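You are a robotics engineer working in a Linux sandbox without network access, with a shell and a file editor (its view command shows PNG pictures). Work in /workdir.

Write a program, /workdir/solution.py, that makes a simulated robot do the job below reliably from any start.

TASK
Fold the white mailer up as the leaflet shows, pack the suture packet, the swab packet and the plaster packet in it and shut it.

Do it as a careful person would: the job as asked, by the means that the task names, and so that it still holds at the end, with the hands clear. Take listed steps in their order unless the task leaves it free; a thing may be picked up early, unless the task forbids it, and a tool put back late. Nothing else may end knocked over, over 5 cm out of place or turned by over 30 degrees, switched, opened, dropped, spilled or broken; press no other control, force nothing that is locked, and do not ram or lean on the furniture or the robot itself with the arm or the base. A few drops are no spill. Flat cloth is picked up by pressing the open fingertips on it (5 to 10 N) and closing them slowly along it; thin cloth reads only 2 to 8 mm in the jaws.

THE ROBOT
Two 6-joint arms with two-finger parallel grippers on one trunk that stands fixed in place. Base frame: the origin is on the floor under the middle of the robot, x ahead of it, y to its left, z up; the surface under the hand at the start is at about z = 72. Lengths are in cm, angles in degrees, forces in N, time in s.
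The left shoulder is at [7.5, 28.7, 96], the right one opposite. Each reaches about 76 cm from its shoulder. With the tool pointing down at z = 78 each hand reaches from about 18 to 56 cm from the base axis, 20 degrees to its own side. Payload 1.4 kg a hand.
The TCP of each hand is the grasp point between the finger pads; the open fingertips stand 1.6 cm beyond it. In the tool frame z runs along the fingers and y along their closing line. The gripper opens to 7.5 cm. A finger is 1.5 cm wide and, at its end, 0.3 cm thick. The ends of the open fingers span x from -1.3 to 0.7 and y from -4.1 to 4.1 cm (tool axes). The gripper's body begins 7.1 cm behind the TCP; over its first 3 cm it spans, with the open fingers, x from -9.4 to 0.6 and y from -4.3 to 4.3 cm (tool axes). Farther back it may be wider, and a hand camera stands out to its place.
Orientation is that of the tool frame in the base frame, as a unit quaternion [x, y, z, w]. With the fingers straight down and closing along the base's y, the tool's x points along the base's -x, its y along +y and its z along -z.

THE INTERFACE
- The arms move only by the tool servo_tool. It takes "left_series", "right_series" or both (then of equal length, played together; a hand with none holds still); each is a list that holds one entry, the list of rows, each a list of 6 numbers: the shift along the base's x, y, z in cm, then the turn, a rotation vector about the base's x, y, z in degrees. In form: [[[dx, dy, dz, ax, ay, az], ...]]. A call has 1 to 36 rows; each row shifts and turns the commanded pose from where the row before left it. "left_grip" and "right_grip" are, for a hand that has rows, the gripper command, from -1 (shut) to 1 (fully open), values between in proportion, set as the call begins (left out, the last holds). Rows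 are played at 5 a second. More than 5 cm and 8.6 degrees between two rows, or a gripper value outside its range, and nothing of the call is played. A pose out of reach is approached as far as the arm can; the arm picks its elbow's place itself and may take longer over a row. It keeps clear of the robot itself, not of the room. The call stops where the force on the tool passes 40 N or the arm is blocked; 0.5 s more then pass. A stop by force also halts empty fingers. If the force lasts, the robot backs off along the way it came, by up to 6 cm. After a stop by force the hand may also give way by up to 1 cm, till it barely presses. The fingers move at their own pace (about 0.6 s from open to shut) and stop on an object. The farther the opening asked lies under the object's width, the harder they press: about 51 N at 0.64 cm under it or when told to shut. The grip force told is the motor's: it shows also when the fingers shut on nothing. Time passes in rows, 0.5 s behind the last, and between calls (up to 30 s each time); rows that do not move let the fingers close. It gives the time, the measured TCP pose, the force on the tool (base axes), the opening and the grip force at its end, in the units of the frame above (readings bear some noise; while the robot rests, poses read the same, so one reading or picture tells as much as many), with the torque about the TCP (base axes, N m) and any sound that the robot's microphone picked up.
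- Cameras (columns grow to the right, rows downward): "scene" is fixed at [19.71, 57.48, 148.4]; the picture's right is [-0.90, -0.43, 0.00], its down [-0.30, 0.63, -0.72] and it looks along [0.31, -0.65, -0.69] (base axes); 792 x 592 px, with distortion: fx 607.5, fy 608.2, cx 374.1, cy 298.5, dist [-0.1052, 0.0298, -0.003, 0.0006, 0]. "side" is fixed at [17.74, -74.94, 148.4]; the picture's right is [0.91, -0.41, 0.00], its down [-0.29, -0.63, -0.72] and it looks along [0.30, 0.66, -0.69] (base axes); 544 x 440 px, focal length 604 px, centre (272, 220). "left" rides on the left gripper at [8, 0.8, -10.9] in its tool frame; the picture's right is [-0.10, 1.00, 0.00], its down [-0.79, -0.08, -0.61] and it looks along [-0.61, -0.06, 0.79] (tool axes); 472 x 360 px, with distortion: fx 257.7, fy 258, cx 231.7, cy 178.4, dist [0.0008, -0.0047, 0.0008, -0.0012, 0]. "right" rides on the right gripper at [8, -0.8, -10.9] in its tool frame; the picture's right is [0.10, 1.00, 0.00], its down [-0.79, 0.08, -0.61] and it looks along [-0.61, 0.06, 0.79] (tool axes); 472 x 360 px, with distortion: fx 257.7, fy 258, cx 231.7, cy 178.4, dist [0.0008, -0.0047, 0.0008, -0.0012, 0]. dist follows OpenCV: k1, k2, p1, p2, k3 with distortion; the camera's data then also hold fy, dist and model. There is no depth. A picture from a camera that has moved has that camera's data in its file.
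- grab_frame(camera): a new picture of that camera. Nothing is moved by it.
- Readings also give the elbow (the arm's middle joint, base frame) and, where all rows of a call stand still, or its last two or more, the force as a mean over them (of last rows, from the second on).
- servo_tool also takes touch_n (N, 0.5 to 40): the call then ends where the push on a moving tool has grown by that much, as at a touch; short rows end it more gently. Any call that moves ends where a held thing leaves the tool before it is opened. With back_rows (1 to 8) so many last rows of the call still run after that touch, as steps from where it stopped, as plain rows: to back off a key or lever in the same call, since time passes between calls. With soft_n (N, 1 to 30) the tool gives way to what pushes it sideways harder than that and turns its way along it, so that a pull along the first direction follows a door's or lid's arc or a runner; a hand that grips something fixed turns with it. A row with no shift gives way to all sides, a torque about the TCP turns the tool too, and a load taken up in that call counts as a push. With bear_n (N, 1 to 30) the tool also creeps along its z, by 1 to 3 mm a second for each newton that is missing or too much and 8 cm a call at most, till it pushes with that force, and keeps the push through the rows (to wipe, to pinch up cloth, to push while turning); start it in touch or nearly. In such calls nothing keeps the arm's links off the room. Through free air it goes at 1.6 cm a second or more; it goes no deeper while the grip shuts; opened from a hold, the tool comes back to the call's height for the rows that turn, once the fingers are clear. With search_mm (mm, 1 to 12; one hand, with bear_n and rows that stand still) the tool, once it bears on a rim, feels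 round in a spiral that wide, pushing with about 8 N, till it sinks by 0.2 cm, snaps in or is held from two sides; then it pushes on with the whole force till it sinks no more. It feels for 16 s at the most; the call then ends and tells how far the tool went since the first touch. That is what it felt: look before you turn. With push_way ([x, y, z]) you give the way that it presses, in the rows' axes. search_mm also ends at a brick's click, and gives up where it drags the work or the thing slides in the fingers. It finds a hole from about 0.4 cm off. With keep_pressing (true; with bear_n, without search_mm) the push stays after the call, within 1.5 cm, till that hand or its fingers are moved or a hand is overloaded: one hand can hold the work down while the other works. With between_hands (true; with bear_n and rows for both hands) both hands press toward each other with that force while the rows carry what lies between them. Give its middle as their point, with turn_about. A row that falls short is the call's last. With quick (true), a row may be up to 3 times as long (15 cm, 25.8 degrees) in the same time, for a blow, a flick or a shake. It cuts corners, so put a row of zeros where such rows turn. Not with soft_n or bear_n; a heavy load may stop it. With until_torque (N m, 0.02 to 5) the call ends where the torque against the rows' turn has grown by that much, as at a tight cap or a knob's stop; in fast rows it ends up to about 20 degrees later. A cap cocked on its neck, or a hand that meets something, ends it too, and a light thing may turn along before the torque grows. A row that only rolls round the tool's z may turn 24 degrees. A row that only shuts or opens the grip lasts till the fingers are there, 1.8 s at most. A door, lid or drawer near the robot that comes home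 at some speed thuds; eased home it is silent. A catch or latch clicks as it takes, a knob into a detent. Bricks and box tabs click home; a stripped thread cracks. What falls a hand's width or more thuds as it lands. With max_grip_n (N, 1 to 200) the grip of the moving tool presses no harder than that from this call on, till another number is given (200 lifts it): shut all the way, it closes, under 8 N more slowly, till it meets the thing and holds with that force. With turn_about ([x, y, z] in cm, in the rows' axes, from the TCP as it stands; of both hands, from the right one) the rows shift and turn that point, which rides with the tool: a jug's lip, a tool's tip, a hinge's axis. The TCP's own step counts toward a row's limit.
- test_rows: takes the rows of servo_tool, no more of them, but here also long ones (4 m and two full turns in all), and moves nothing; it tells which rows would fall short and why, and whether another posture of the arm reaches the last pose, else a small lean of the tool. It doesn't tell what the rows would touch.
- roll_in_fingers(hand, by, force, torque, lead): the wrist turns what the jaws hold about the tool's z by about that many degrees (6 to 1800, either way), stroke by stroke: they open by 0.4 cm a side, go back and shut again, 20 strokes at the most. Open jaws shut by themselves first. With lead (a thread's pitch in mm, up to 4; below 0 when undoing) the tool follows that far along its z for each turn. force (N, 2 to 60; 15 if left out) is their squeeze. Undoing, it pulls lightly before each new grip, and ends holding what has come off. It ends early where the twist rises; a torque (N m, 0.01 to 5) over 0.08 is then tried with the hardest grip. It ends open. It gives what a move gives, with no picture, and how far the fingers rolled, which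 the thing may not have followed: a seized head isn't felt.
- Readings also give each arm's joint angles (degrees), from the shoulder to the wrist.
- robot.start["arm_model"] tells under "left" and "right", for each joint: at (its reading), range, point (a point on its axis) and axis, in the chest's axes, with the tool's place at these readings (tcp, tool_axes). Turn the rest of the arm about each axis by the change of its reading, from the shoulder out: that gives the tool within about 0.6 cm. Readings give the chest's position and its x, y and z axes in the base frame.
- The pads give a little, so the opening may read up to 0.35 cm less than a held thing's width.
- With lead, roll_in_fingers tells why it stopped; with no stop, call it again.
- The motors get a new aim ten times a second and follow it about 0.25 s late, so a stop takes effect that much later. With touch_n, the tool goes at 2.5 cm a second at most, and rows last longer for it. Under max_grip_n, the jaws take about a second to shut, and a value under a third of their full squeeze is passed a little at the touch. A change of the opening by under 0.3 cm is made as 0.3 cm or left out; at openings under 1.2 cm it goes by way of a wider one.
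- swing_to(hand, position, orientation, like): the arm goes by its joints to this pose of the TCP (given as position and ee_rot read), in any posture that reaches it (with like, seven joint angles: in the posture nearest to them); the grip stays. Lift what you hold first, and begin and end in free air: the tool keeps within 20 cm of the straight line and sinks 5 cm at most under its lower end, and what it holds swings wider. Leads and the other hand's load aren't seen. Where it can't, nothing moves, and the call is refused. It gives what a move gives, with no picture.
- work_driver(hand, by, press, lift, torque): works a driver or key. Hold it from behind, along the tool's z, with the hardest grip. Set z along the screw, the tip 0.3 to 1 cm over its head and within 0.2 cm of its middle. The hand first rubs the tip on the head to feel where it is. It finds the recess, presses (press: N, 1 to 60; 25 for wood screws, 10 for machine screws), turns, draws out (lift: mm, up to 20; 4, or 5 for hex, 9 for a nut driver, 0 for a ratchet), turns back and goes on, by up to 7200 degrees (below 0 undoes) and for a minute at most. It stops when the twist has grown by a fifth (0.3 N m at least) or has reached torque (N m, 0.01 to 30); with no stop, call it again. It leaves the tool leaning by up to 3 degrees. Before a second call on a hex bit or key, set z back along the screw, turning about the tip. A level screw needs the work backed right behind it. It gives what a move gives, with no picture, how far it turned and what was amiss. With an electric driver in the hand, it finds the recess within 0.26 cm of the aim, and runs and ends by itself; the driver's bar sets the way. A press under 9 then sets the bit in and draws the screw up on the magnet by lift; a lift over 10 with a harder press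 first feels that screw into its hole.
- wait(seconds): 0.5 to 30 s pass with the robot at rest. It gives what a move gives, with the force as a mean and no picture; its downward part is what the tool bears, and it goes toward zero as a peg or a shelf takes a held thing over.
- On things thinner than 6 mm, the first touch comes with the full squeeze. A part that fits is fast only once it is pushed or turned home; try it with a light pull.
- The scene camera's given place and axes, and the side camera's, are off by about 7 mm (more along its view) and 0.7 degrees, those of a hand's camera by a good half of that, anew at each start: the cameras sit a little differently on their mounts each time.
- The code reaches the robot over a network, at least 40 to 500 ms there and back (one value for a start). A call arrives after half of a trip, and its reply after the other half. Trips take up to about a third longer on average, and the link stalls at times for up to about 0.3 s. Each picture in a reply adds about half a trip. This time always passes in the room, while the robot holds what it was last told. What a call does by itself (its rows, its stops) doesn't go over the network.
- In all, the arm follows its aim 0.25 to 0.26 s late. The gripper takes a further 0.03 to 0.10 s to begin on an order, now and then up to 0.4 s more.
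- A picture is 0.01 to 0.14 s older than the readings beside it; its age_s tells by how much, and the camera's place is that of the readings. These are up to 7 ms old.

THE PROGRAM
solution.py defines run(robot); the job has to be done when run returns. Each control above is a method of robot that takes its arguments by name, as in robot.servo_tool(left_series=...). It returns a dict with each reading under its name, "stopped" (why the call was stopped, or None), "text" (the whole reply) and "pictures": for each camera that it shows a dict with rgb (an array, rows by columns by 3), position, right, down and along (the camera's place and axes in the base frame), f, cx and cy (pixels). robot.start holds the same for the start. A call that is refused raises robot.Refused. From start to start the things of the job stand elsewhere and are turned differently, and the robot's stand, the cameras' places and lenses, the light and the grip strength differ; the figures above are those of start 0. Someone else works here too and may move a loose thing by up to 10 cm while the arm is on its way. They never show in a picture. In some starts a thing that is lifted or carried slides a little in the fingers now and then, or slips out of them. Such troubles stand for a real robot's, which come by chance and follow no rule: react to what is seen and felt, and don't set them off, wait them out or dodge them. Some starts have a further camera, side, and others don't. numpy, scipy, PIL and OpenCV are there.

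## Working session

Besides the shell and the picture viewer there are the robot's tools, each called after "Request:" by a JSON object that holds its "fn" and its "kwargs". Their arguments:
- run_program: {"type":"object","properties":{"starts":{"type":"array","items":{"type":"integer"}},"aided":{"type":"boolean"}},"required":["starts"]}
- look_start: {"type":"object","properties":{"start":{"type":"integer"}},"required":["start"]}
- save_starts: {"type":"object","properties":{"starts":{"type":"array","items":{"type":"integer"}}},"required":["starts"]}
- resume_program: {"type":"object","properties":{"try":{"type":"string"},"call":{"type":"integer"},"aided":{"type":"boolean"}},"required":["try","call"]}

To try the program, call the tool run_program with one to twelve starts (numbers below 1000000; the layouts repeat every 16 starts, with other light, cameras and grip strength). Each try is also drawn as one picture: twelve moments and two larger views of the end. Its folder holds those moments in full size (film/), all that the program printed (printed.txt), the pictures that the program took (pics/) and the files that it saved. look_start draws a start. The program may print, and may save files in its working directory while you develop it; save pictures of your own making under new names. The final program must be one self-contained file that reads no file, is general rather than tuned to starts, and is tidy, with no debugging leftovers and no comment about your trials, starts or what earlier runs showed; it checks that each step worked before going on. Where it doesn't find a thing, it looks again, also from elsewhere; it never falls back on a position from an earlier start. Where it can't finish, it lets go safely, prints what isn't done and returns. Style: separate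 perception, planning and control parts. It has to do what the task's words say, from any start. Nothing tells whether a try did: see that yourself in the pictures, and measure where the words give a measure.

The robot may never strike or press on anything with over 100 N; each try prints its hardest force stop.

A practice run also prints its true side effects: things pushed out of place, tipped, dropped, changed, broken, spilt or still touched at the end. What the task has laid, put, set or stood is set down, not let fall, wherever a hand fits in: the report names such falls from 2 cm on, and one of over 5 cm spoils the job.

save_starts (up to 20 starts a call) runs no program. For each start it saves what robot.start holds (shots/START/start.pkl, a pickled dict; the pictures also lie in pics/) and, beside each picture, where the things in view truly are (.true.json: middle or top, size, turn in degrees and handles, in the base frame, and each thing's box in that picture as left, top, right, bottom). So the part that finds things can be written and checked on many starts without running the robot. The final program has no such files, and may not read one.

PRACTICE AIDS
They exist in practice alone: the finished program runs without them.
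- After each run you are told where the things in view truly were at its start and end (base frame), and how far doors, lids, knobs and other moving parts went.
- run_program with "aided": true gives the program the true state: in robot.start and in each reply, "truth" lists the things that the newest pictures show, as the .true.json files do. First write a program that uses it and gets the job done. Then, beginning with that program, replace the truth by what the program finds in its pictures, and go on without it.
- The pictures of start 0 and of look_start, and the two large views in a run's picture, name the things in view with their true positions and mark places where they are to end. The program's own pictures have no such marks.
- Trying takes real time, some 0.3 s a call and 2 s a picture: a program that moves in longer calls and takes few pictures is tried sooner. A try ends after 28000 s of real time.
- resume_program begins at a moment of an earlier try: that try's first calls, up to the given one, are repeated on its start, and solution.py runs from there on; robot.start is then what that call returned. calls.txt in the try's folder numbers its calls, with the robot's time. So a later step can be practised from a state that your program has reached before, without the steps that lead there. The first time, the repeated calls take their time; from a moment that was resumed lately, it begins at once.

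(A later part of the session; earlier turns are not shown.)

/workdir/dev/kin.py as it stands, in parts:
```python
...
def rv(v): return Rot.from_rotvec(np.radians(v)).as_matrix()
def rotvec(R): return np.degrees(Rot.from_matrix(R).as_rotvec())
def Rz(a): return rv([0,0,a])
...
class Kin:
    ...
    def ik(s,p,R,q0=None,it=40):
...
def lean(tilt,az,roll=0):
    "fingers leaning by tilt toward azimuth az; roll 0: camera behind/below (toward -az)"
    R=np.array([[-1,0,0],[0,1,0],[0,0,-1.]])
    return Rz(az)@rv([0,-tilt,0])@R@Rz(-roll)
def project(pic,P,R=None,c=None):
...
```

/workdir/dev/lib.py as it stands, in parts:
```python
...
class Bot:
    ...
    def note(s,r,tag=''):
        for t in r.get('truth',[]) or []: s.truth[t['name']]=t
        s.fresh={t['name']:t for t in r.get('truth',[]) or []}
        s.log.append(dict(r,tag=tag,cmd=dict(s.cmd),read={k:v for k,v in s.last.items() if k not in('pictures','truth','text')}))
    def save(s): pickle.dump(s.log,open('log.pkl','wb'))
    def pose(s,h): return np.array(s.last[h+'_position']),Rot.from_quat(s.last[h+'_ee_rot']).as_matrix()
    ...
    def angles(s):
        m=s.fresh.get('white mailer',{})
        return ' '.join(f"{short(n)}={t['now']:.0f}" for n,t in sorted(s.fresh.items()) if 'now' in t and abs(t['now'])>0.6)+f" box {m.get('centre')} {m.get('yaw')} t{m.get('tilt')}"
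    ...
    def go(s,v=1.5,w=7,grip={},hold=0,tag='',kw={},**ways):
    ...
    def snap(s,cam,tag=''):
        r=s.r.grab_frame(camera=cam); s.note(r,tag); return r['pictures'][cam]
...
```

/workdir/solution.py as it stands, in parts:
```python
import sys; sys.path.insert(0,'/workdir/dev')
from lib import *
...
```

Request:
{"fn": "run_program", "kwargs": {"starts": [10], "aided": true}}

```text
start 10: the program ran to its end; ended at 82 s after 52 calls; force stops 0; side effects: none; picture: runs/004_start10/film.png
truly, at the start (base frame, cm): white mailer middle [39.2, -7.0, 72.1], turned -89.0 degrees; suture packet middle [35.2, 26.6, 72.8], turned 143.0 degrees; white mailer inside top [39.6, -7.0, 72.3], turned -89.0 degrees; swab packet middle [55.9, 17.0, 72.8], turned -37.0 degrees; plaster packet middle [63.1, -27.2, 72.8], turned -47.0 degrees; white mailer right outer wall middle [39.3, -19.5, 72.1], turned to -0.0 degrees (shut 90.0, open 0.0); white mailer right front ear middle [30.9, -18.5, 72.1], turned to -0.0 degrees (shut 90.0, open 0.0); white mailer right wall top middle [39.3, -23.0, 72.1], turned to 0.0 degrees (shut 90.0, open 0.0); white mailer front wall middle [30.7, -7.1, 72.1], turned to 0.0 degrees (shut 90.0, open 0.0); white mailer right back ear middle [47.7, -18.3, 72.1], turned to 0.0 degrees (shut 90.0, open 0.0); white mailer right inner wall middle [39.4, -26.4, 72.1], turned to 0.0 degrees (shut 90.0, open 0.0); white mailer back wall middle [47.8, -6.9, 72.1], turned to -0.0 degrees (shut 90.0, open 0.0); white mailer right lid wing middle [56.2, -17.4, 72.1], turned to 0.0 degrees (shut 90.0, open 0.0); white mailer left front ear middle [30.7, 4.3, 72.1], turned to -0.0 degrees (shut 90.0, open 0.0);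 white mailer left outer wall middle [39.1, 5.5, 72.1], turned to -0.0 degrees (shut 90.0, open 0.0); white mailer lid middle [56.1, -6.9, 72.1], turned to -0.0 degrees (shut 90.0, open 0.0)
truly, at the end (base frame, cm): white mailer middle [39.2, -7.0, 72.2], turned -89.0 degrees; suture packet middle [35.2, 26.6, 72.8], turned 143.0 degrees; white mailer inside top [39.6, -7.0, 72.3], turned -89.0 degrees; swab packet middle [55.9, 17.0, 72.8], turned -37.0 degrees; plaster packet middle [63.1, -27.2, 72.8], turned -47.0 degrees; white mailer front wall middle [30.7, -7.1, 72.2], turned to -0.0 degrees (shut 90.0, open 0.0); white mailer left front ear middle [30.7, 4.3, 72.2], turned to 0.0 degrees (shut 90.0, open 0.0); white mailer left outer wall middle [39.1, 5.5, 72.2], turned to 0.0 degrees (shut 90.0, open 0.0); white mailer left wall top middle [39.0, 9.0, 72.2], turned to 0.0 degrees (shut 90.0, open 0.0); white mailer left inner wall middle [39.0, 12.4, 72.2], turned to 0.0 degrees (shut 90.0, open 0.0); white mailer right front ear middle [30.9, -18.5, 72.2], turned to 0.0 degrees (shut 90.0, open 0.0); white mailer back wall middle [47.7, -6.9, 72.2], turned to -0.0 degrees (shut 90.0, open 0.0); white mailer left back ear middle [47.5, 4.4, 72.2], turned to 0.0 degrees (shut 90.0, open 0.0); white mailer right outer wall middle [39.3, -19.5, 72.2], turned to 0.0 degrees (shut 90.0, open 0.0); white mailer right wall top middle [39.3, -23.0, 72.2], turned to -0.0 degrees (shut 90.0, open 0.0); white mailer right back ear middle [47.7, -18.3, 72.2], turned to 0.0 degrees (shut 90.0, open 0.0)
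truly, parts that move: white mailer right outer wall turns from 90 (shut) to 0 (open) degrees: -0 at the start, -0 to -0 on the way, 0 at the end; white mailer right front ear turns from 90 (shut) to 0 (open) degrees: -0 at the start, -0 to -0 on the way, 0 at the end; white mailer right wall top turns from 90 (shut) to 0 (open) degrees: 0 at the start, 0 to 0 on the way, -0 at the end; white mailer front wall turns from 90 (shut) to 0 (open) degrees: 0 at the start, 0 to 0 on the way, -0 at the end; white mailer right back ear turns from 90 (shut) to 0 (open) degrees: 0 at the start, 0 to 0 on the way, 0 at the end; white mailer right inner wall turns from 90 (shut) to 0 (open) degrees: 0 at the start, 0 to 0 on the way, -0 at the end; white mailer back wall turns from 90 (shut) to 0 (open) degrees: -0 at the start, -0 to -0 on the way, -0 at the end; white mailer right lid wing turns from 90 (shut) to 0 (open) degrees: 0 at the start, 0 to 0 on the way, 0 at the end
98 -9.49 78.11] p-cmd=[-0.02 -0.09  0.31] rot=[ 0.9 -0.1  0.2] F=[-3.2, -2.1, 1.8] q=[ 35.5  31.2 113.3  34.9  89.3  35.4]
z-.2 t=45.8 r p=[29.99 -9.49 78.  ] p-cmd=[-0.01 -0.09  0.4 ] rot=[0.9 0.  0.2] F=[-3.0, -2.6, 1.1] q=[ 35.5  31.4 113.3  34.9  89.3  35.4]
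z-.2 t=47.4 r p=[29.88 -9.54 77.8 ] p-cmd=[-0.12 -0.14  0.4 ] rot=[0.7 0.3 0.2] F=[-1.4, -2.2, 1.0] q=[ 35.6  31.8 113.3  34.8  89.3  35.4]
z+.2 t=49.0 r p=[29.89 -9.54 77.81] p-cmd=[-0.11 -0.14  0.21] rot=[0.7 0.3 0.2] F=[-3.0, -1.8, 0.7] q=[ 35.6  31.8 113.2  34.9  89.3  35.4]
z+.2 t=50.5 r p=[29.88 -9.52 77.83] p-cmd=[-0.12 -0.12  0.03] rot=[0.6 0.3 0.1] F=[-2.0, -1.3, -0.2] q=[ 35.6  31.8 113.2  34.9  89.3  35.5]
z+.2 t=52.1 r p=[29.86 -9.52 77.85] p-cmd=[-0.14 -0.12 -0.15] rot=[0.6 0.3 0.1] F=[-1.5, -3.1, -0.7] q=[ 35.6  31.7 113.2  35.   89.3  35.5]
down t=53.7 r p=[30.33 -9.14 75.59] p-cmd=[0.33 0.26 0.59] rot=[ 1.  -0.2  0.1] F=[-0.3, -0.3, 0.6] q=[ 35.7  35.6 113.2  30.5  89.3  35.6]
press t=55.0 r p=[30.42 -9.05 75.29] p-cmd=[0.42 0.35 0.69] rot=[ 1.1 -0.5  0.1] F=[-0.1, -0.7, 1.4] q=[ 35.7  36.1 113.2  29.7  89.3  35.6]
press t=56.4 r p=[30.42 -9.08 74.86] p-cmd=[0.42 0.32 0.66] rot=[ 1.1 -0.3  0.1] F=[-0.5, -0.8, 1.4] q=[ 35.7  36.8 113.2  29.   89.3  35.6]
press t=57.7 r p=[30.5  -9.03 74.45] p-cmd=[0.5  0.37 0.65] rot=[ 1.1 -0.5  0.1] F=[0.7, 0.0, 1.4] q=[ 35.7  37.5 113.3  28.3  89.3  35.6]
press t=59.1 r p=[30.52 -8.99 74.19] p-cmd=[0.52 0.41 0.79] rot=[ 1.1 -0.5  0.1] F=[0.3, 0.2, 1.0] q=[ 35.7  37.9 113.3  27.7  89.3  35.6]
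press t=60.5 r p=[30.48 -8.97 74.02] p-cmd=[0.48 0.43 1.02] rot=[ 1.1 -0.5  0.1] F=[0.8, 0.3, 4.9] q=[ 35.7  38.2 113.3  27.4  89.3  35.6]
press t=61.8 r p=[30.48 -8.98 73.99] p-cmd=[0.48 0.42 1.39] rot=[ 1.1 -0.5  0.1] F=[-0.7, -0.6, 8.1] q=[ 35.7  38.2 113.3  27.4  89.3  35.6]
press t=63.2 r p=[30.5  -9.   73.97] p-cmd=[0.5  0.4  1.77] rot=[ 1.1 -0.5  0.1] F=[-1.1, -1.7, 12.0] q=[ 35.7  38.3 113.3  27.3  89.3  35.6]
press t=64.6 r p=[30.52 -9.01 73.93] p-cmd=[0.52 0.39 2.13] rot=[ 1.1 -0.5  0. ] F=[-2.7, -2.2, 13.1] q=[ 35.7  38.3 113.3  27.3  89.3  35.6]
up t=68.4 r p=[29.54 -9.8  81.01] p-cmd=[-0.46 -0.4  -0.99] rot=[-0.2  1.5  0.1] F=[-0.3, -0.2, -1.0] q=[ 35.6  27.9 110.7  42.7  89.3  35.4]
 t=72.3 r p=[33.11 -4.35 88.31] p-cmd=[ 0.11 -0.35  0.31] rot=[ 1.1 -0.3  0.1] F=[-3.2, -4.1, 0.2] q=[38.9 31.5 86.4 61.2 89.3 38.8]
 t=72.3 l p=[32.48  5.76 89.82] p-cmd=[-0.52  0.76 -0.18] rot=[1.3 0.9 1.2] F=[-2.9, 2.0, -0.6] q=[ 35.1   9.4 115.4  34.3  63.  -48.4]
```

```bash
cd /workdir; head -26 runs/004_start10/printed.txt | grep -v ^ik; ls runs/004_start10/pics | grep png | tr '\n' ' '; cat > dev/mos.py <<'EOF'
import sys,cv2,numpy as np,os
def mosaic(files,out,cols=3,w=520):
    ims=[]
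    for f in files:
        im=cv2.imread(f) if isinstance(f,str) else f
        im=cv2.resize(im,(w,int(w*0.76)),interpolation=cv2.INTER_CUBIC if im.shape[1]<w else cv2.INTER_AREA)
        if isinstance(f,str): cv2.putText(im,os.path.basename(f)[:-4],(4,16),0,0.5,(0,0,255),1)
        ims.append(im)
    while len(ims)%cols: ims.append(ims[0]*0)
    cv2.imwrite(out,np.vstack([np.hstack(ims[i:i+cols]) for i in range(0,len(ims),cols)]))
if __name__=='__main__':
    mosaic(sys.argv[3:],'/workdir/tmp/m.png',int(sys.argv[1]),int(sys.argv[2]))
EOF
python3 dev/mos.py 4 472 $(ls runs/004_start10/pics/*.png | grep -v 000_ | grep -v -e scene -e side)
```

```text
 t=2.9 l p=[24.9  24.48 98.04] p-cmd=[-0.1  -0.52  0.04] rot=[-0.2  1.   0.8] F=[3.1, -1.3, 2.2] q=[ 12.8  -6.3 110.6  76.6  89.6  13.6]
 t=4.9 r p=[35.85 -9.99 94.6 ] p-cmd=[-0.15  0.01 -0.4 ] rot=[-0.1  1.6 -0.9] F=[3.7, 1.6, 1.7] q=[33.5 16.6 92.4 57.9 92.9 14.1]
 t=7.2 r p=[41.76 -7.86 92.94] p-cmd=[-0.24  0.14  0.94] rot=[ 0.2 -0.8 -0.5] F=[0.4, 1.0, 1.8] q=[32.  19.3 94.6 40.3 91.2  2.1]
 t=9.9 r p=[ 34.55 -17.67  84.61] p-cmd=[0.55 0.33 0.61] rot=[ 0.1 -2.2  1. ] F=[0.2, -0.4, 1.0] q=[ 21.   22.1 109.2  46.6  90.7  20. ]
 t=12.7 r p=[36.37 -7.64 82.95] p-cmd=[0.37 0.36 0.95] rot=[ 1.2 -0.2 -0.7] F=[0.2, -0.9, 1.4] q=[ 36.3  22.3 113.7  23.4  91.6   6.9]
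 t=15.2 r p=[35.74 -0.66 81.95] p-cmd=[-0.26 -0.66 -0.05] rot=[-0.8  0.5 -1.4] F=[-2.6, -2.9, 0.4] q=[ 44.2  25.8 113.6  11.7  88.   -3.9]
 t=18.2 r p=[ 49.7  -12.05  84.26] p-cmd=[-0.3  -0.05  0.26] rot=[ 0.2 -0.2  0.8] F=[-4.5, -1.8, 0.3] q=[ 22.5  29.6 104.   11.1  90.8   1.5]
 t=21.9 r p=[ 36.2  -19.78  79.56] p-cmd=[ 0.2   0.22 -0.44] rot=[ 0.7  0.4 -1. ] F=[3.7, 0.9, -1.7] q=[ 25.2  21.  125.1  24.   90.3 -53.8]
 t=27.1 r p=[ 35.78 -19.98  79.58] p-cmd=[-0.22  0.02 -0.42] rot=[-0.7  1.3  1.1] F=[3.0, 1.6, -1.4] q=[ 11.7  21.5 124.2  25.8  88.9  50.7]
 t=32.0 r p=[34.07 -8.39 81.76] p-cmd=[ 0.07 -0.39 -0.24] rot=[-0.7  1.1 -1.4] F=[-0.1, 0.1, 0.5] q=[ 28.6  12.6 140.1  -8.8  63.  -30.7]
 t=36.0 r p=[29.93 -9.82 78.25] p-cmd=[-0.07  0.18  0.25] rot=[ 1.1 -0.3  0.9] F=[-3.0, -1.7, 0.1] q=[ 35.2  30.4 114.2  34.5  89.3  34.4]
again t=38.0 r p=[29.94 -9.81 78.25] p-cmd=[-0.06  0.19  0.25] rot=[ 1.1 -0.3  0.7] F=[-1.9, -1.7, 0.3] q=[ 35.2  30.4 114.1  34.6  89.3  34.5]
y+.2 t=39.6 r p=[30.01 -9.71 78.26] p-cmd=[0.01 0.09 0.26] rot=[ 1.1 -0.3  0.5] F=[-3.4, -2.6, 1.1] q=[ 35.3  30.5 113.8  34.7  89.3  34.8]
y+.2 t=41.1 r p=[29.98 -9.59 78.21] p-cmd=[-0.02  0.01  0.21] rot=[ 1.1 -0.3  0.5] F=[-3.0, -2.6, 0.7] q=[ 35.4  30.7 113.7  34.7  89.3  35. ]
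y+.2 t=42.7 r p=[30.05 -9.44 78.32] p-cmd=[ 0.05 -0.04  0.32] rot=[ 1.1 -0.3  0.2] F=[-2.6, -1.8, 0.3] q=[ 35.5  30.8 113.3  35.   89.3  35.4]
z-.2 t=44.3 r p=[29.98 -9.49 78.11] p-cmd=[-0.02 -0.09  0.31] rot=[ 0.9 -0.1  0.2] F=[-3.2, -2.1, 1.8] q=[ 35.5  31.2 113.3  34.9  89.3  35.4]
000_left.png 000_right.png 000_scene.png 000_side.png 003_right.png 006_right.png 008_right.png 011_right.png 013_right.png 016_right.png 018_right.png 021_right.png 023_right.png 026_right.png 051_right.png 052_scene.png 053_side.png 057_left.png 059_left.png 062_left.png 064_left.png 
```

View /workdir/tmp/m.png

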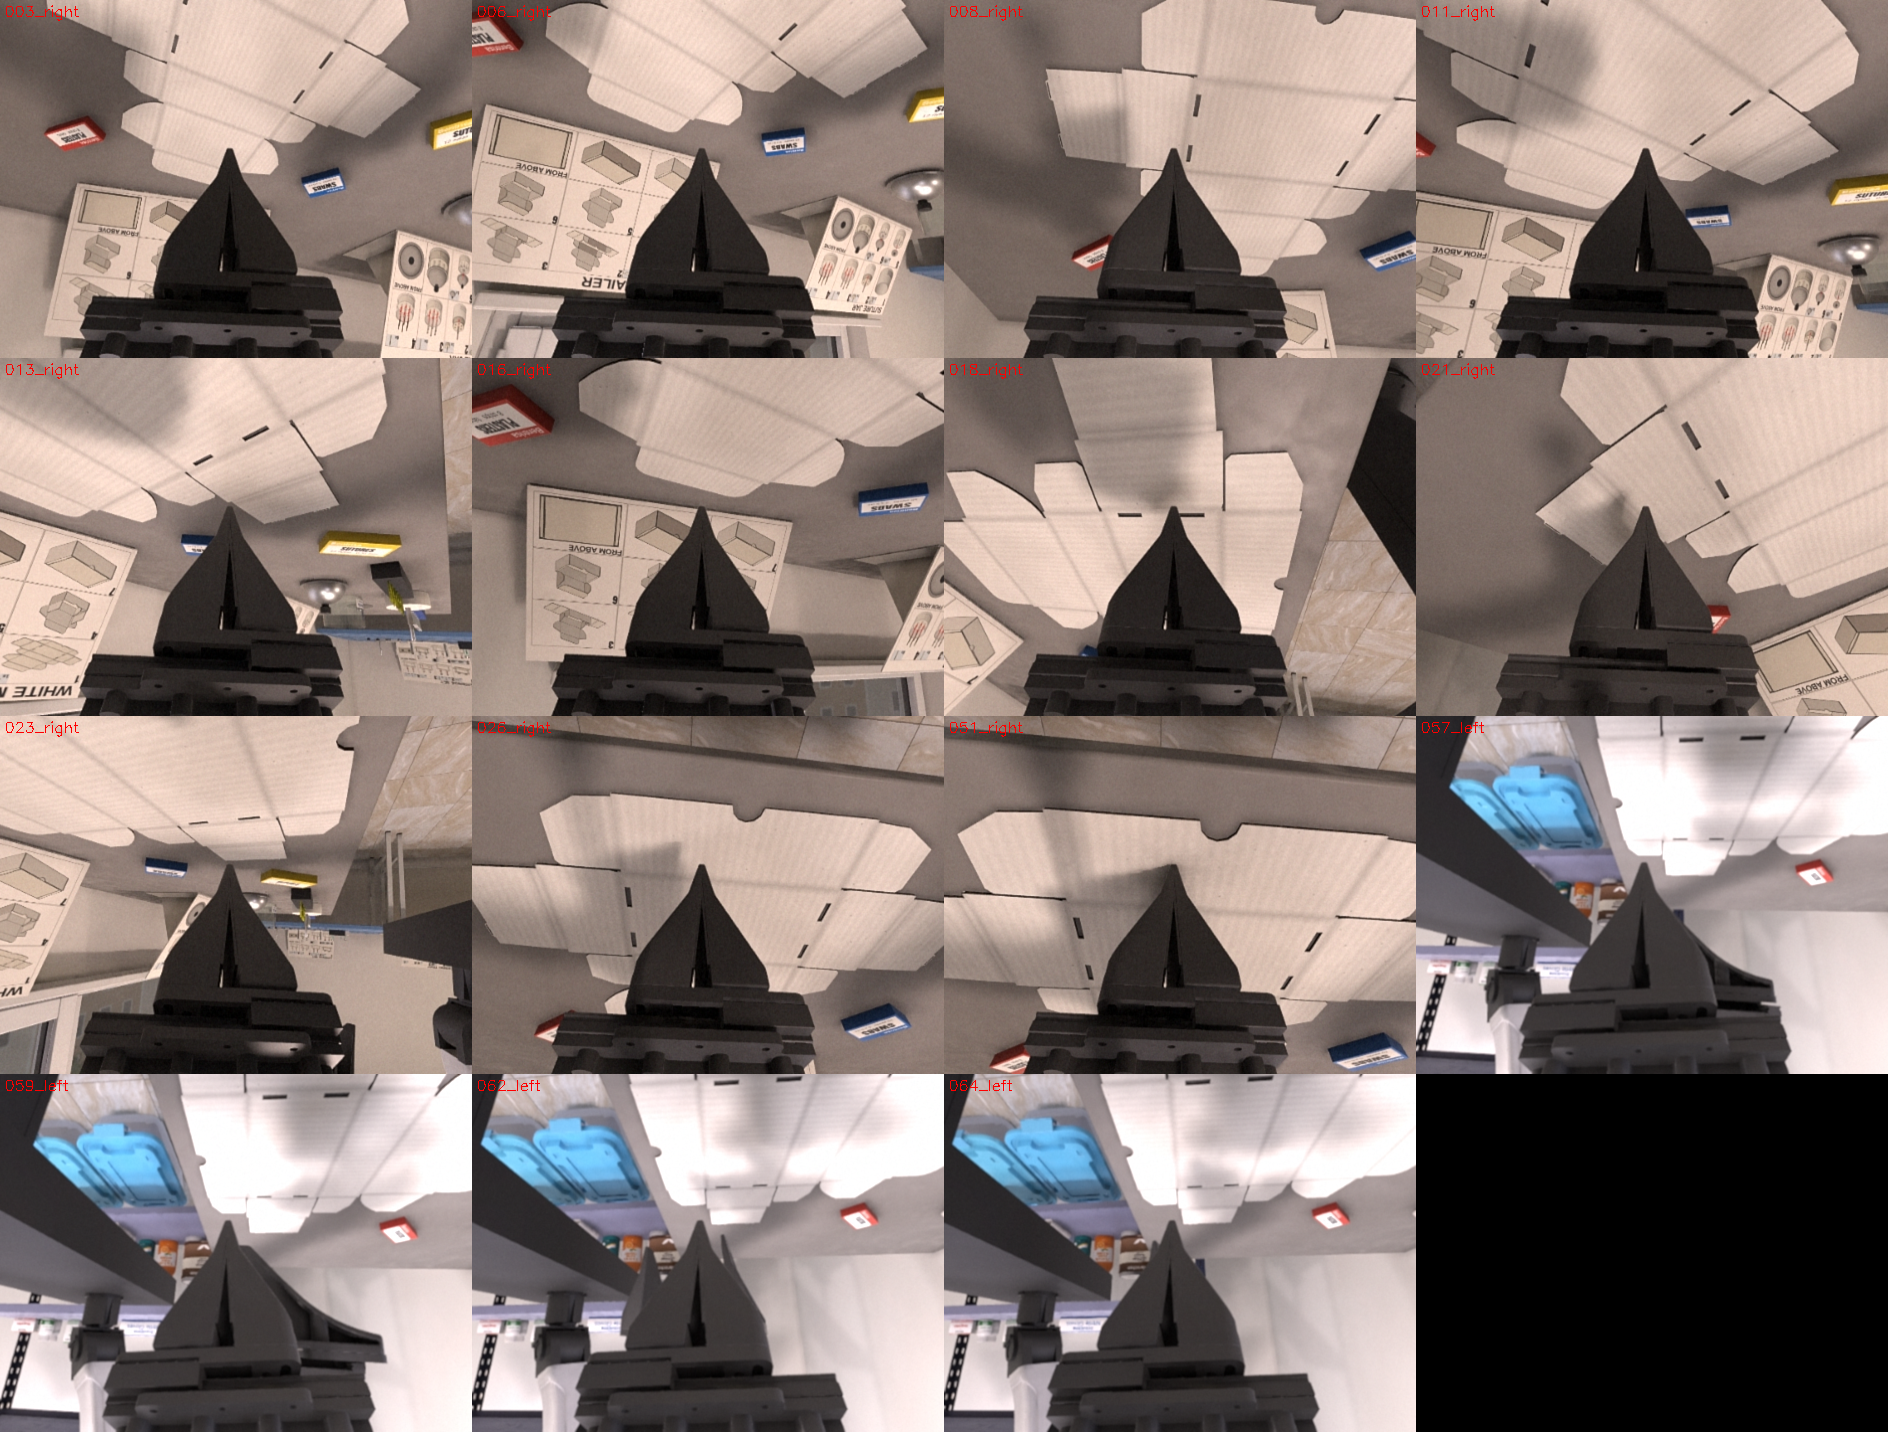

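```bash
cd /workdir; cat > dev/rect.py <<'EOF'
from kin import *
import cv2
def rectify(pic,c,yaw,ur=(-14,30),vr=(-25,25),s=20,z=72.3,R=None,cc=None):
    u=np.arange(ur[0],ur[1],1/s); v=np.arange(vr[1],vr[0],-1/s)
    U,V=np.meshgrid(u,v); P=np.c_[U.ravel(),V.ravel(),0*U.ravel()]@Rz(yaw).T+[c[0],c[1],z]
    px=project(pic,P,R,cc).astype(np.float32).reshape(*U.shape,2)
    return cv2.remap(np.ascontiguousarray(pic['rgb'][:,:,::-1]),px[...,0],px[...,1],cv2.INTER_CUBIC)
EOF
python3 - <<'EOF'
import sys; sys.path.insert(0,'/workdir/dev')
from rect import *
import pickle
s=pickle.load(open('shots/6/start.pkl','rb'))
a=rectify(s['pictures']['scene'],[45.1,-14.3],-63,s=22)
for u in range(-14,30,2): cv2.line(a,(int((u+14)*22),0),(int((u+14)*22),12),(0,0,255)); cv2.putText(a,str(u),(int((u+14)*22),24),0,.4,(0,0,255))
for v in range(-24,25,2): cv2.line(a,(0,int((25-v)*22)),(12,int((25-v)*22)),(0,0,255)); cv2.putText(a,str(v),(14,int((25-v)*22)),0,.4,(0,0,255))
cv2.imwrite('tmp/m.png',a)
EOF
```

```text
(no output)
```

View /workdir/tmp/m.png

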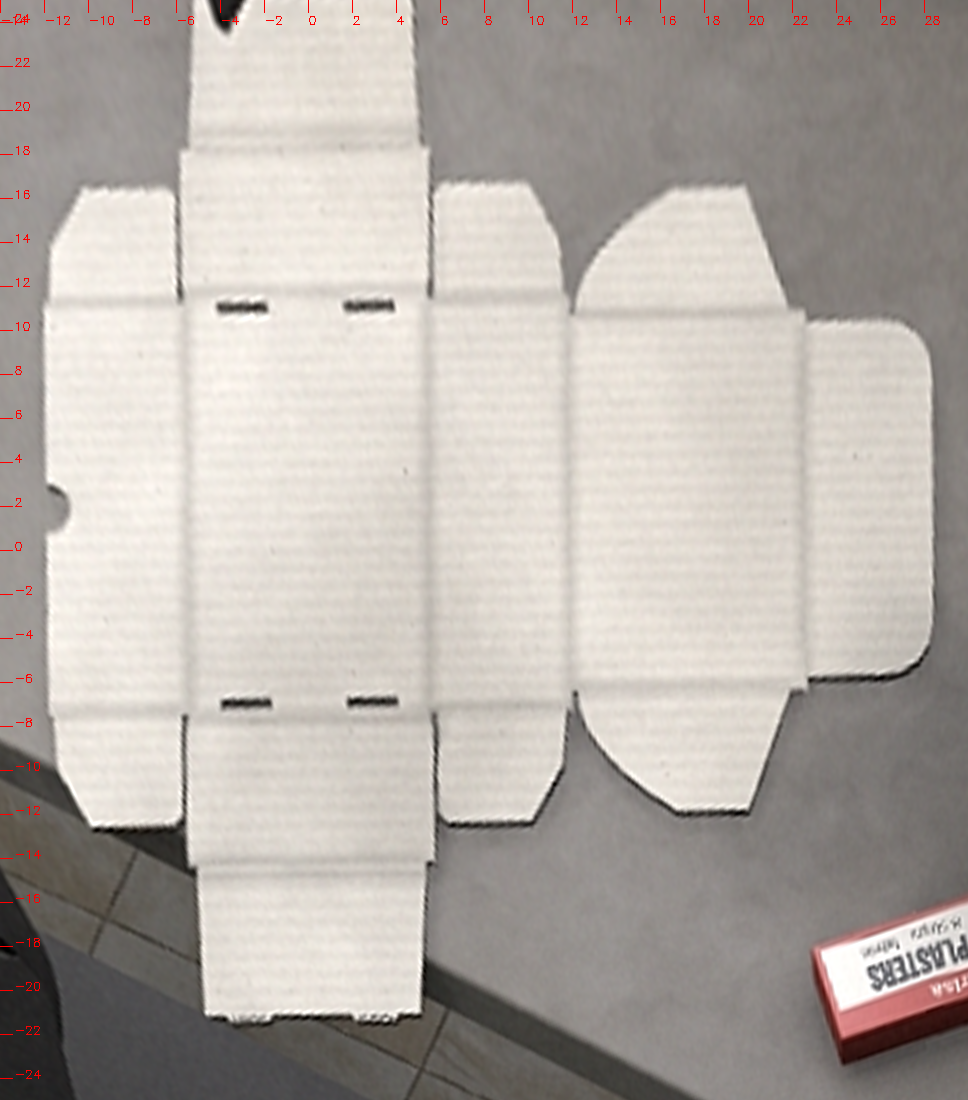

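```bash
cd /workdir; cat > dev/flatfit.py <<'EOF'
from kin import *
import cv2
from scipy.optimize import least_squares
from scipy.ndimage import map_coordinates
HALF=[(-10.6,0),(-10.75,0.55),(-11.15,0.95),(-11.7,1.1),(-11.7,9.1),(-11.4,9.1),(-11.35,11.7),(-9.95,14.1),(-6.2,14.1),(-5.85,13.7),None,
 (-5.5,14.1),(-5.5,15.7),(-5.15,15.7),(-4.85,22.5),(-3.8,22.5),None,(-1.9,22.5),(1.9,22.5),None,(3.8,22.5),(4.85,22.5),(5.15,15.7),(5.5,15.7),(5.5,14.1),None,
 (5.85,13.7),(6.2,14.1),(9.95,14.1),(11.35,11.7),(11.4,9.6),None,(12.0,8.9),(12.6,10.3),(14.2,12.3),(16.4,13.8),(19.6,13.8),(21.4,8.35),(22.2,8.35),(22.2,7.9),(25.9,7.85),(26.9,7.55),(27.6,6.85),(27.9,5.85),(27.9,0)]
def samples(half=HALF,step=0.4):
    P=[];N=[];I=[]
    for i,(a,b) in enumerate(zip(half[:-1],half[1:])):
        if a is None or b is None: continue
        a=np.array(a);b=np.array(b);L=np.linalg.norm(b-a)
        if L<0.55: continue
        d=(b-a)/L;n=np.array([-d[1],d[0]]); k=max(1,int((L-0.3)/step))
        for t in (np.arange(k)+.5)/k*(L-.3)+.15:
            for sg in (1,-1): P.append((a+d*t)*[1,sg]);N.append(n*[1,sg]);I.append((i,t/L))
    return np.c_[P,np.zeros(len(P))],np.c_[N,np.zeros(len(P))],np.array(I)
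def camera(pic,x):
    M=np.array([pic['right'],pic['down'],pic['along']]); return M@rv(x[3:]).T,np.array(pic['position'])+x[:3]
def fit(pic,c,yaw,x0=None,half=HALF,spans=(30,20,12,6,4,3)):
    g=cv2.GaussianBlur(pic['rgb'].astype(np.float32).mean(2),(0,0),0.6)
    P,N,I=samples(half); P=P@Rz(yaw).T+[c[0],c[1],72.3];N=N@Rz(yaw).T
    x=np.zeros(6) if x0 is None else x0
    dark=cv2.dilate((cv2.GaussianBlur(g,(0,0),2.5)<75).astype(np.uint8),np.ones((7,7)))
    for span in spans:
        M,cc=camera(pic,x); p=project(pic,P,M,cc)
        T=np.cross(N,[0,0,1]); t=project(pic,P+.05*T,M,cc)-p; n=np.c_[t[:,1],-t[:,0]]; n/=np.linalg.norm(n,axis=1)[:,None]
        n*=np.sign(((project(pic,P+.05*N,M,cc)-p)*n).sum(1))[:,None]
        ok=((P-cc)@M[2]>2)&(p[:,0]>3)&(p[:,1]>3)&(p[:,0]<g.shape[1]-4)&(p[:,1]<g.shape[0]-4)
        s=np.arange(-span,span+.01,.25); Q=p[:,None]+s[None,:,None]*n[:,None]
        prof=map_coordinates(g,[Q[...,1],Q[...,0]],order=1,mode='nearest')
        d=np.zeros_like(prof); d[:,3:-3]=prof[:,:-6]-prof[:,6:]
        d[:,3:-3]*=prof[:,:-6]>120
        d[map_coordinates(dark,[Q[...,1],Q[...,0]],order=0,mode='nearest')>0]=0
        k=(d*np.exp(-.5*(s/span)**2)).argmax(1); ok&=d[np.arange(len(k)),k]>14
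        tgt=p+s[k,None]*n
        def res(x):
            M,cc=camera(pic,x); return np.r_[((project(pic,P[ok],M,cc)-tgt[ok])*n[ok]).sum(1),x[:3]*.5,x[3:]*.15]
        x=least_squares(res,x,loss='cauchy',f_scale=span/5).x
    r=res(x)[:-6]
    sc=np.abs(((project(pic,P+.05*N,*camera(pic,x))-project(pic,P,*camera(pic,x)))*n).sum(1))/.05
    return x,dict(r=r,I=I[ok],cm=-r/sc[ok],w=sc[ok],p=project(pic,P[ok],*camera(pic,x)))
EOF
python3 - <<'EOF'
import sys; sys.path.insert(0,'/workdir/dev')
from flatfit import *
from mos import mosaic
import pickle
np.set_printoptions(precision=2,suppress=True,linewidth=200)
L=pickle.load(open('runs/004_start10/log.pkl','rb'))
out=[];ims=[]
for e in L:
    for h,pic in e['pictures'].items():
        if h not in('left','right'): continue
        x,o=fit(pic,[39.2,-7.0],0.6)
        p=np.array(e['read'][h+'_position']); R=Rot.from_quat(e['read'][h+'_ee_rot']).as_matrix()
        tip=p+1.6*R[:,2]; M,cc=camera(pic,x)
        tip2=cc+rv(x[3:])@(tip-pic['position'])
        print(h,len(o['r']),'rms %.2f'%np.median(np.abs(o['r'])),'rot',x[3:],'rot tool',R.T@x[3:],'tip err',tip2-tip,'px',project(pic,tip)[0],np.array(e['read'][h+'_joint angles'])[J])
        im=pic['rgb'][:,:,::-1].copy()
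        for a in o['p']: cv2.circle(im,tuple(np.int32(a*16)),12,(0,0,255),-1,16,4)
        ims.append(im); out.append(o)
mosaic(ims[:12],'tmp/m.png',4,400)
I=np.vstack([o['I'] for o in out[:13]]);cm=np.concatenate([o['cm'] for o in out[:13]]);w=np.concatenate([o['w'] for o in out[:13]])
for i in np.unique(I[:,0]):
    m=(I[:,0]==i)&(w>6); i=int(i)
    if m.sum()>3: print(HALF[i],HALF[i+1],m.sum(),'%.2f %.2f'%(np.median(cm[m&(I[:,1]<=.5)]),np.median(cm[m&(I[:,1]>=.5)])),end=' | ')
EOF
```

```text
right 219 rms 0.24 rot [-1.5  -1.36 -0.47] rot tool [ 1.52 -1.34  0.47] tip err [-0.15 -0.1   0.37] px [231.26 156.15] [23.5 24.3 86.  69.3 90.5 22.8]
left 273 rms 0.24 rot [1.32 2.04 1.01] rot tool [-1.3   2.04 -1.04] tip err [0.49 1.26 0.04] px [229.74 156.04] [40.9 10.1 88.4 81.1 89.3 40.4]
right 217 rms 0.24 rot [-1.36 -1.19 -1.13] rot tool [ 1.89 -0.69  0.7 ] tip err [-0.34 -0.13  0.32] px [231.28 155.03] [33.5 16.6 92.4 57.9 92.9 14.1]
right 179 rms 0.23 rot [-1.56 -1.25 -1.64] rot tool [ 2.49 -0.31  0.62] tip err [-0.76  0.2   0.26] px [231.34 155.24] [32.  19.3 94.6 40.3 91.2  2.1]
right 166 rms 0.25 rot [-1.51 -1.45 -0.27] rot tool [ 1.54 -1.43  0.21] tip err [-0.13 -0.08  0.37] px [230.72 156.21] [ 21.   22.1 109.2  46.6  90.7  20. ]
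right 189 rms 0.24 rot [-1.11 -1.13 -1.35] rot tool [ 1.9  -0.46  0.72] tip err [-0.31 -0.41  0.26] px [231.66 155.47] [ 36.3  22.3 113.7  23.4  91.6   6.9]
right 145 rms 0.18 rot [-1.31 -1.   -1.17] rot tool [1.98 0.32 0.24] tip err [-0.18 -0.52 -0.01] px [230.55 154.89] [ 44.2  25.8 113.6  11.7  88.   -3.9]
right 124 rms 0.25 rot [ 0.05 -0.38  0.17] rot tool [-0.02 -0.38 -0.19] tip err [-0.56 -0.5   0.14] px [231.69 155.16] [ 22.5  29.6 104.   11.1  90.8   1.5]
right 216 rms 0.25 rot [-0.84 -0.63 -0.93] rot tool [0.86 0.82 0.74] tip err [-0.15 -0.75  0.36] px [231.37 156.03] [ 25.2  21.  125.1  24.   90.3 -53.8]
right 127 rms 0.23 rot [-1.79 -0.73 -0.66] rot tool [ 0.97 -1.76  0.37] tip err [-0.06  0.02  0.3 ] px [231.77 155.64] [ 11.7  21.5 124.2  25.8  88.9  50.7]
right 157 rms 0.01 rot [-0.97 -0.15 -1.31] rot tool [1.28 0.83 0.61] tip err [-0.15 -0.7  -0.29] px [230.62 154.54] [ 28.6  12.6 140.1  -8.8  63.  -30.7]
right 200 rms 0.24 rot [-1.6  -1.64 -0.39] rot tool [ 1.62 -1.63  0.35] tip err [-0.11 -0.05  0.33] px [231.53 156.24] [ 35.2  30.4 114.2  34.5  89.3  34.4]
right 138 rms 0.23 rot [-1.71 -1.62 -0.64] rot tool [ 1.72 -1.63  0.6 ] tip err [-0.03 -0.22  0.41] px [231.57 155.96] [ 35.7  38.3 113.3  27.3  89.3  35.6]
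left 179 rms 0.04 rot [1.47 3.71 1.12] rot tool [ 2.43  1.52 -2.99] tip err [ 0.42  0.87 -0.69] px [233.71 153.94] [ 35.1   9.4 115.4  34.3  63.  -48.4]
left 177 rms 0.24 rot [1.47 3.68 1.18] rot tool [ 2.37  1.52 -3.03] tip err [ 0.39  0.81 -0.73] px [233.62 153.95] [ 35.1   9.4 115.3  34.3  63.  -48.5]
left 175 rms 0.04 rot [1.1  3.5  1.27] rot tool [ 2.12  1.21 -3.02] tip err [ 0.33  0.93 -0.97] px [232.5  153.23] [ 34.8   9.5 114.8  32.1  63.  -48.5]
left 175 rms 0.02 rot [1.14 3.53 1.17] rot tool [ 2.2   1.25 -2.95] tip err [ 0.37  0.97 -0.92] px [233.51 153.74] [ 34.8   9.5 114.7  31.9  63.  -48.5]
(-10.6, 0) (-10.75, 0.55) 12 0.00 0.00 | (-10.75, 0.55) (-11.15, 0.95) 11 -0.00 -0.00 | (-11.15, 0.95) (-11.7, 1.1) 12 0.00 0.00 | (-11.7, 1.1) (-11.7, 9.1) 196 -0.00 -0.00 | (-11.4, 9.1) (-11.35, 11.7) 50 0.07 0.02 | (-11.35, 11.7) (-9.95, 14.1) 65 -0.06 -0.04 | (-9.95, 14.1) (-6.2, 14.1) 92 0.00 0.00 | (-5.5, 14.1) (-5.5, 15.7) 41 0.04 0.05 | (-5.15, 15.7) (-4.85, 22.5) 180 0.00 -0.00 | (-4.85, 22.5) (-3.8, 22.5) 5 0.04 0.04 | (-1.9, 22.5) (1.9, 22.5) 34 0.02 0.03 | (3.8, 22.5) (4.85, 22.5) 6 0.03 0.03 | (4.85, 22.5) (5.15, 15.7) 99 -0.00 0.00 | (5.5, 15.7) (5.5, 14.1) 28 0.04 0.05 | (6.2, 14.1) (9.95, 14.1) 104 -0.01 -0.02 | (9.95, 14.1) (11.35, 11.7) 18 -0.04 -0.07 | (11.35, 11.7) (11.4, 9.6) 14 -0.02 -0.00 | (12.0, 8.9) (12.6, 10.3) 29 0.01 0.03 | (12.6, 10.3) (14.2, 12.3) 60 -0.00 -0.05 | (14.2, 12.3) (16.4, 13.8) 62 -0.08 -0.06 | (16.4, 13.8) (19.6, 13.8) 50 -0.08 -0.07 | (19.6, 13.8) (21.4, 8.35) 25 0.00 0.08 | (21.4, 8.35) (22.2, 8.35) 7 0.04 0.04 | (22.2, 7.9) (25.9, 7.85) 45 0.00 0.03 | (25.9, 7.85) (26.9, 7.55) 4 0.02 0.02 | 
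```

View /workdir/tmp/m.png

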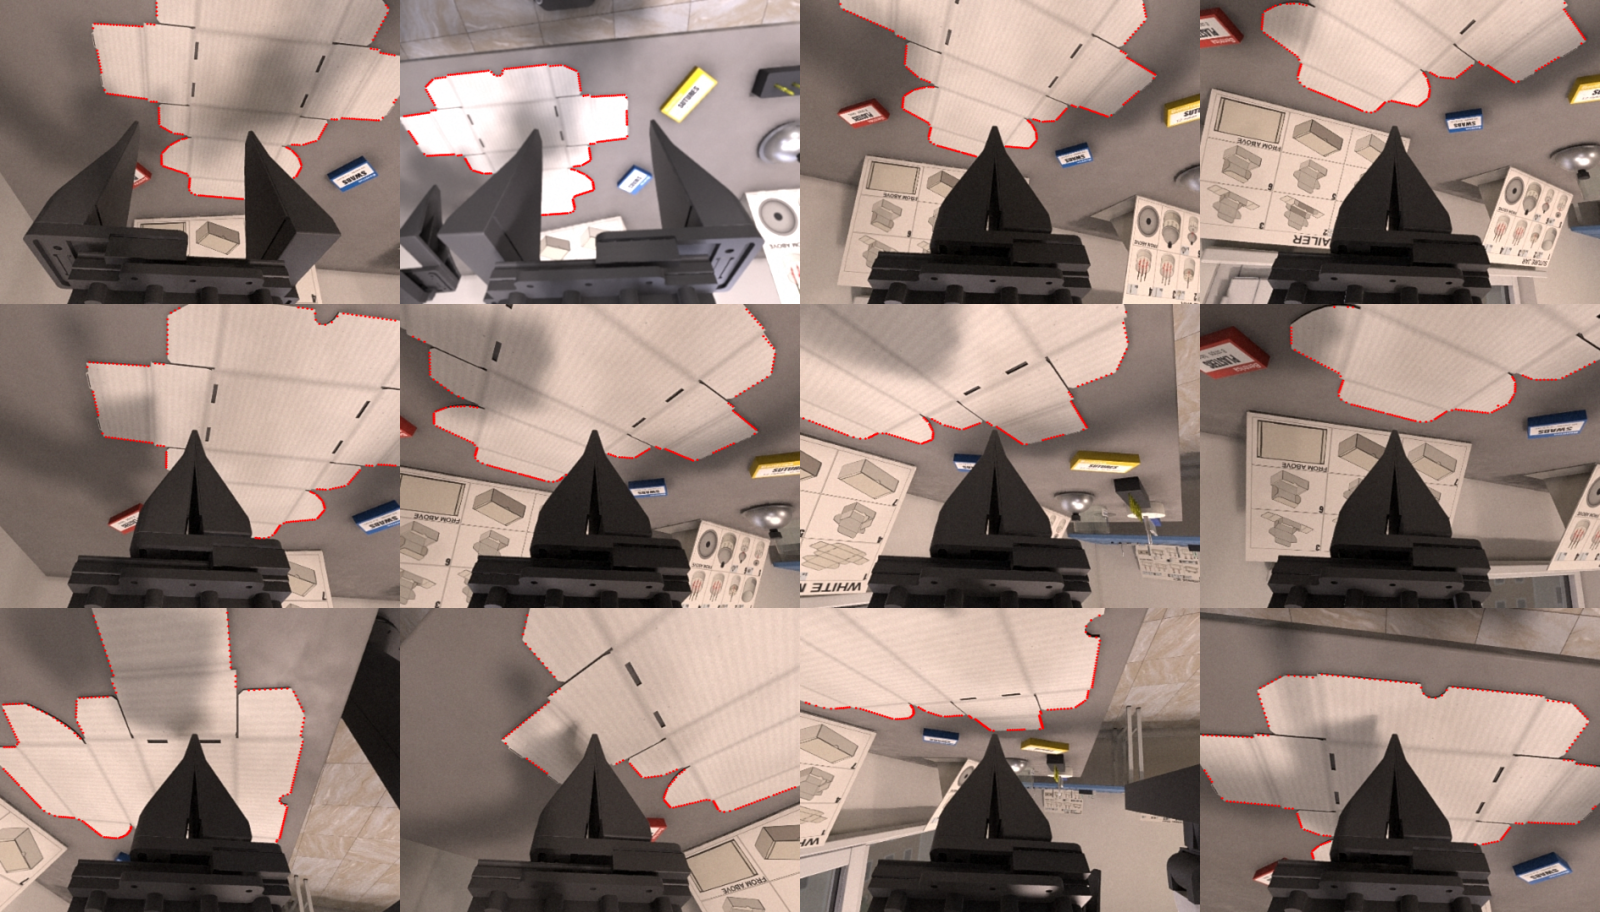

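```bash
cd /workdir; python3 - <<'EOF'
import sys; sys.path.insert(0,'/workdir/dev')
from kin import *
import pickle
np.set_printoptions(precision=1,suppress=True,linewidth=200)
L=pickle.load(open('runs/004_start10/log.pkl','rb'))
k=Kin(L[0],'right'); prev=None
for e in L:
    if 'right_position' not in e: continue
    q=np.array(e['right_joint angles'])[J]; qc,err=k.ik(*e['cmd']['right'],q)
    if prev is not None and np.abs(qc-prev).max()>3: print(qc-prev,'lag',q-qc)
    prev=qc
EOF
cat >> dev/lib.py <<'EOF'
    # --- development helpers that use the truth
    def box(s):
        m=s.truth['white mailer']; return np.array(m['centre'][:2]+[72.]),m['yaw']+90
    def B(s,u,v,z=0):
        c,y=s.frame; return c+Rz(y)@np.array([u,v,z],float)
    def calib(s,h):
        import flatfit
        pic=s.snap(h,'cal'); x,o=flatfit.fit(pic,s.frame[0],s.frame[1])
        p,R=s.pose(h); tip=p+1.6*R[:,2]; cc=np.array(pic['position'])+x[:3]
        s.err=getattr(s,'err',{}); s.err[h]=(cc+rv(x[3:])@(tip-pic['position'])-tip,rv(x[3:]))
        print('calib',h,len(o['r']),s.err[h][0],x[3:])
    def T(s,h,tip,R):
        d,E=getattr(s,'err',{}).get(h,(np.zeros(3),np.eye(3))); Rr=E.T@R
        return np.asarray(tip)-d-1.6*Rr[:,2],Rr
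    def tipbox(s,h):
        d,E=getattr(s,'err',{}).get(h,(np.zeros(3),np.eye(3))); p,R=s.pose(h)
        return Rz(s.frame[1]).T@(p+1.6*R[:,2]+d-s.frame[0])
    def settle(s,h,goal,n=3,tol=.12):
        for k in range(n):
            p,R=s.pose(h); d=goal[0]-p; a=rotvec(goal[1]@R.T)
            if np.linalg.norm(d)<tol: break
            s.go(**{h:(s.cmd[h][0]+d,rv(a*.7)@s.cmd[h][1])},hold=1)
    def rel(s,h,d): return s.cmd[h][0]+Rz(s.frame[1])@np.array(d,float),s.cmd[h][1]
    def st(s,h,tag=''): print(f"{tag} t={s.last['t']} {h[0]} tip={s.tipbox(h)} F={s.last[h+'_wrist_force']} {s.angles()}")
EOF
cat > solution.py <<'EOF'
import sys; sys.path.insert(0,'/workdir/dev')
from lib import *
np.set_printoptions(precision=2,suppress=True,linewidth=200)
def run(robot):
    b=Bot(robot); b.frame=(np.array([39.2,-7,72.]),0.6)
    try:
        b.go(left=([34,6,96],lean(40,-90)),right=([33,-14,86],lean(0,0)),grip={'right':-1},v=3,hold=2); b.snap('left','grip'); b.snap('scene')
        b.go(left=([34,4,92],lean(45,-90)),right=([33,-7,84],lean(0,0)),v=3,hold=2); b.snap('left','grip')
        b.go(right=([33,-7,84],lean(0,0,-75)),hold=2); b.snap('left','grip')
        b.go(grip={'right':1},hold=3); b.snap('left','grip')
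        b.go(right=([26,-14,84],lean(20,0)),grip={'right':-1},v=3)
        RL=lean(25,-55,0)
        b.go(left=b.T('left',b.B(1,5,6),RL),grip={'left':0},v=3,hold=2); b.calib('left')
        g=b.T('left',b.B(1,5,1.5),RL); b.go(left=g,hold=1); b.settle('left',g); b.st('left')
        b.go(left=b.rel('left',[0,0,-2.5]),hold=2); b.st('left','hold')
        RR=lean(28,0,0)
        b.go(right=b.T('right',b.B(-12,-4,6),RR),hold=2); b.calib('right')
        g=b.T('right',b.B(-13.5,-4,1.0),RR); b.go(right=g,hold=1); b.settle('right',g); b.st('right')
        for k in range(4):
            b.go(right=b.rel('right',[0,0,-.4]),hold=1); b.st('right','down')
        for k in range(6):
            b.go(right=b.rel('right',[.45,0,0]),hold=1); b.st('right','in')
        b.snap('right')
        for k in range(8):
            b.go(right=b.rel('right',[.06*k,0,.4]),hold=1); b.st('right','up')
        b.snap('right')
    finally: b.save()
EOF
```

```text
[ 10.2  -8.9   7.2 -12.6   3.   -9.5] lag [-0.2  1.2 -0.7  1.  -0.6  0.8]
[ -2.2   5.3   1.5 -17.2  -2.9 -11.9] lag [ 0.5 -1.4 -0.1  0.6  0.6  0.7]
[-11.2   2.7  14.6   7.6  -0.6  18.9] lag [ 0.7 -1.3 -0.1 -0.7  0.7 -0.3]
[ 16.2  -0.4   5.8 -25.2   2.2 -14.2] lag [-0.2 -0.7 -1.4  1.3 -0.6  0.8]
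[  7.9   3.4  -2.2 -11.2  -5.  -11. ] lag [-0.2 -0.5  0.7  0.8  0.8  0.9]
[-21.8   4.3 -10.1   0.7   4.3   7. ] lag [-0.1 -1.   1.2 -0.5 -0.7 -0.6]
[  2.9 -10.9  22.9  13.   -0.5 -56.7] lag [-0.2  1.2 -0.6 -0.5 -0.6  0.8]
[-14.    0.4  -0.5   0.2  -2.4 106.2] lag [ 0.3  1.3 -1.   1.   0.4 -0.8]
[ 17.6  -7.9  15.3 -34.5 -26.2 -83.1] lag [-0.4  0.3 -0.3  0.9  0.7  0.9]
[  6.2  19.  -26.9  45.   27.7  66.7] lag [ 0.  -0.8  0.7 -0.8 -0.7 -0.8]
[-0.   4.5  1.2 -5.7  0.  -0. ] lag [-0.3 -0.8 -0.5  0.5 -0.7 -0.4]
[ -0.  -15.1  -4.4  19.5  -0.   -0. ] lag [-0.4  1.3  1.  -1.  -0.7 -0.6]
[  3.7   6.2 -24.6  18.4   0.    3.7] lag [-0.7 -1.3  1.3 -0.9 -0.7 -0.8]
[ -1.4 -12.4  18.5  -6.1  -0.   78.4] lag [ 0.   2.1 -1.6  2.4 -0.3 -4.8]
```

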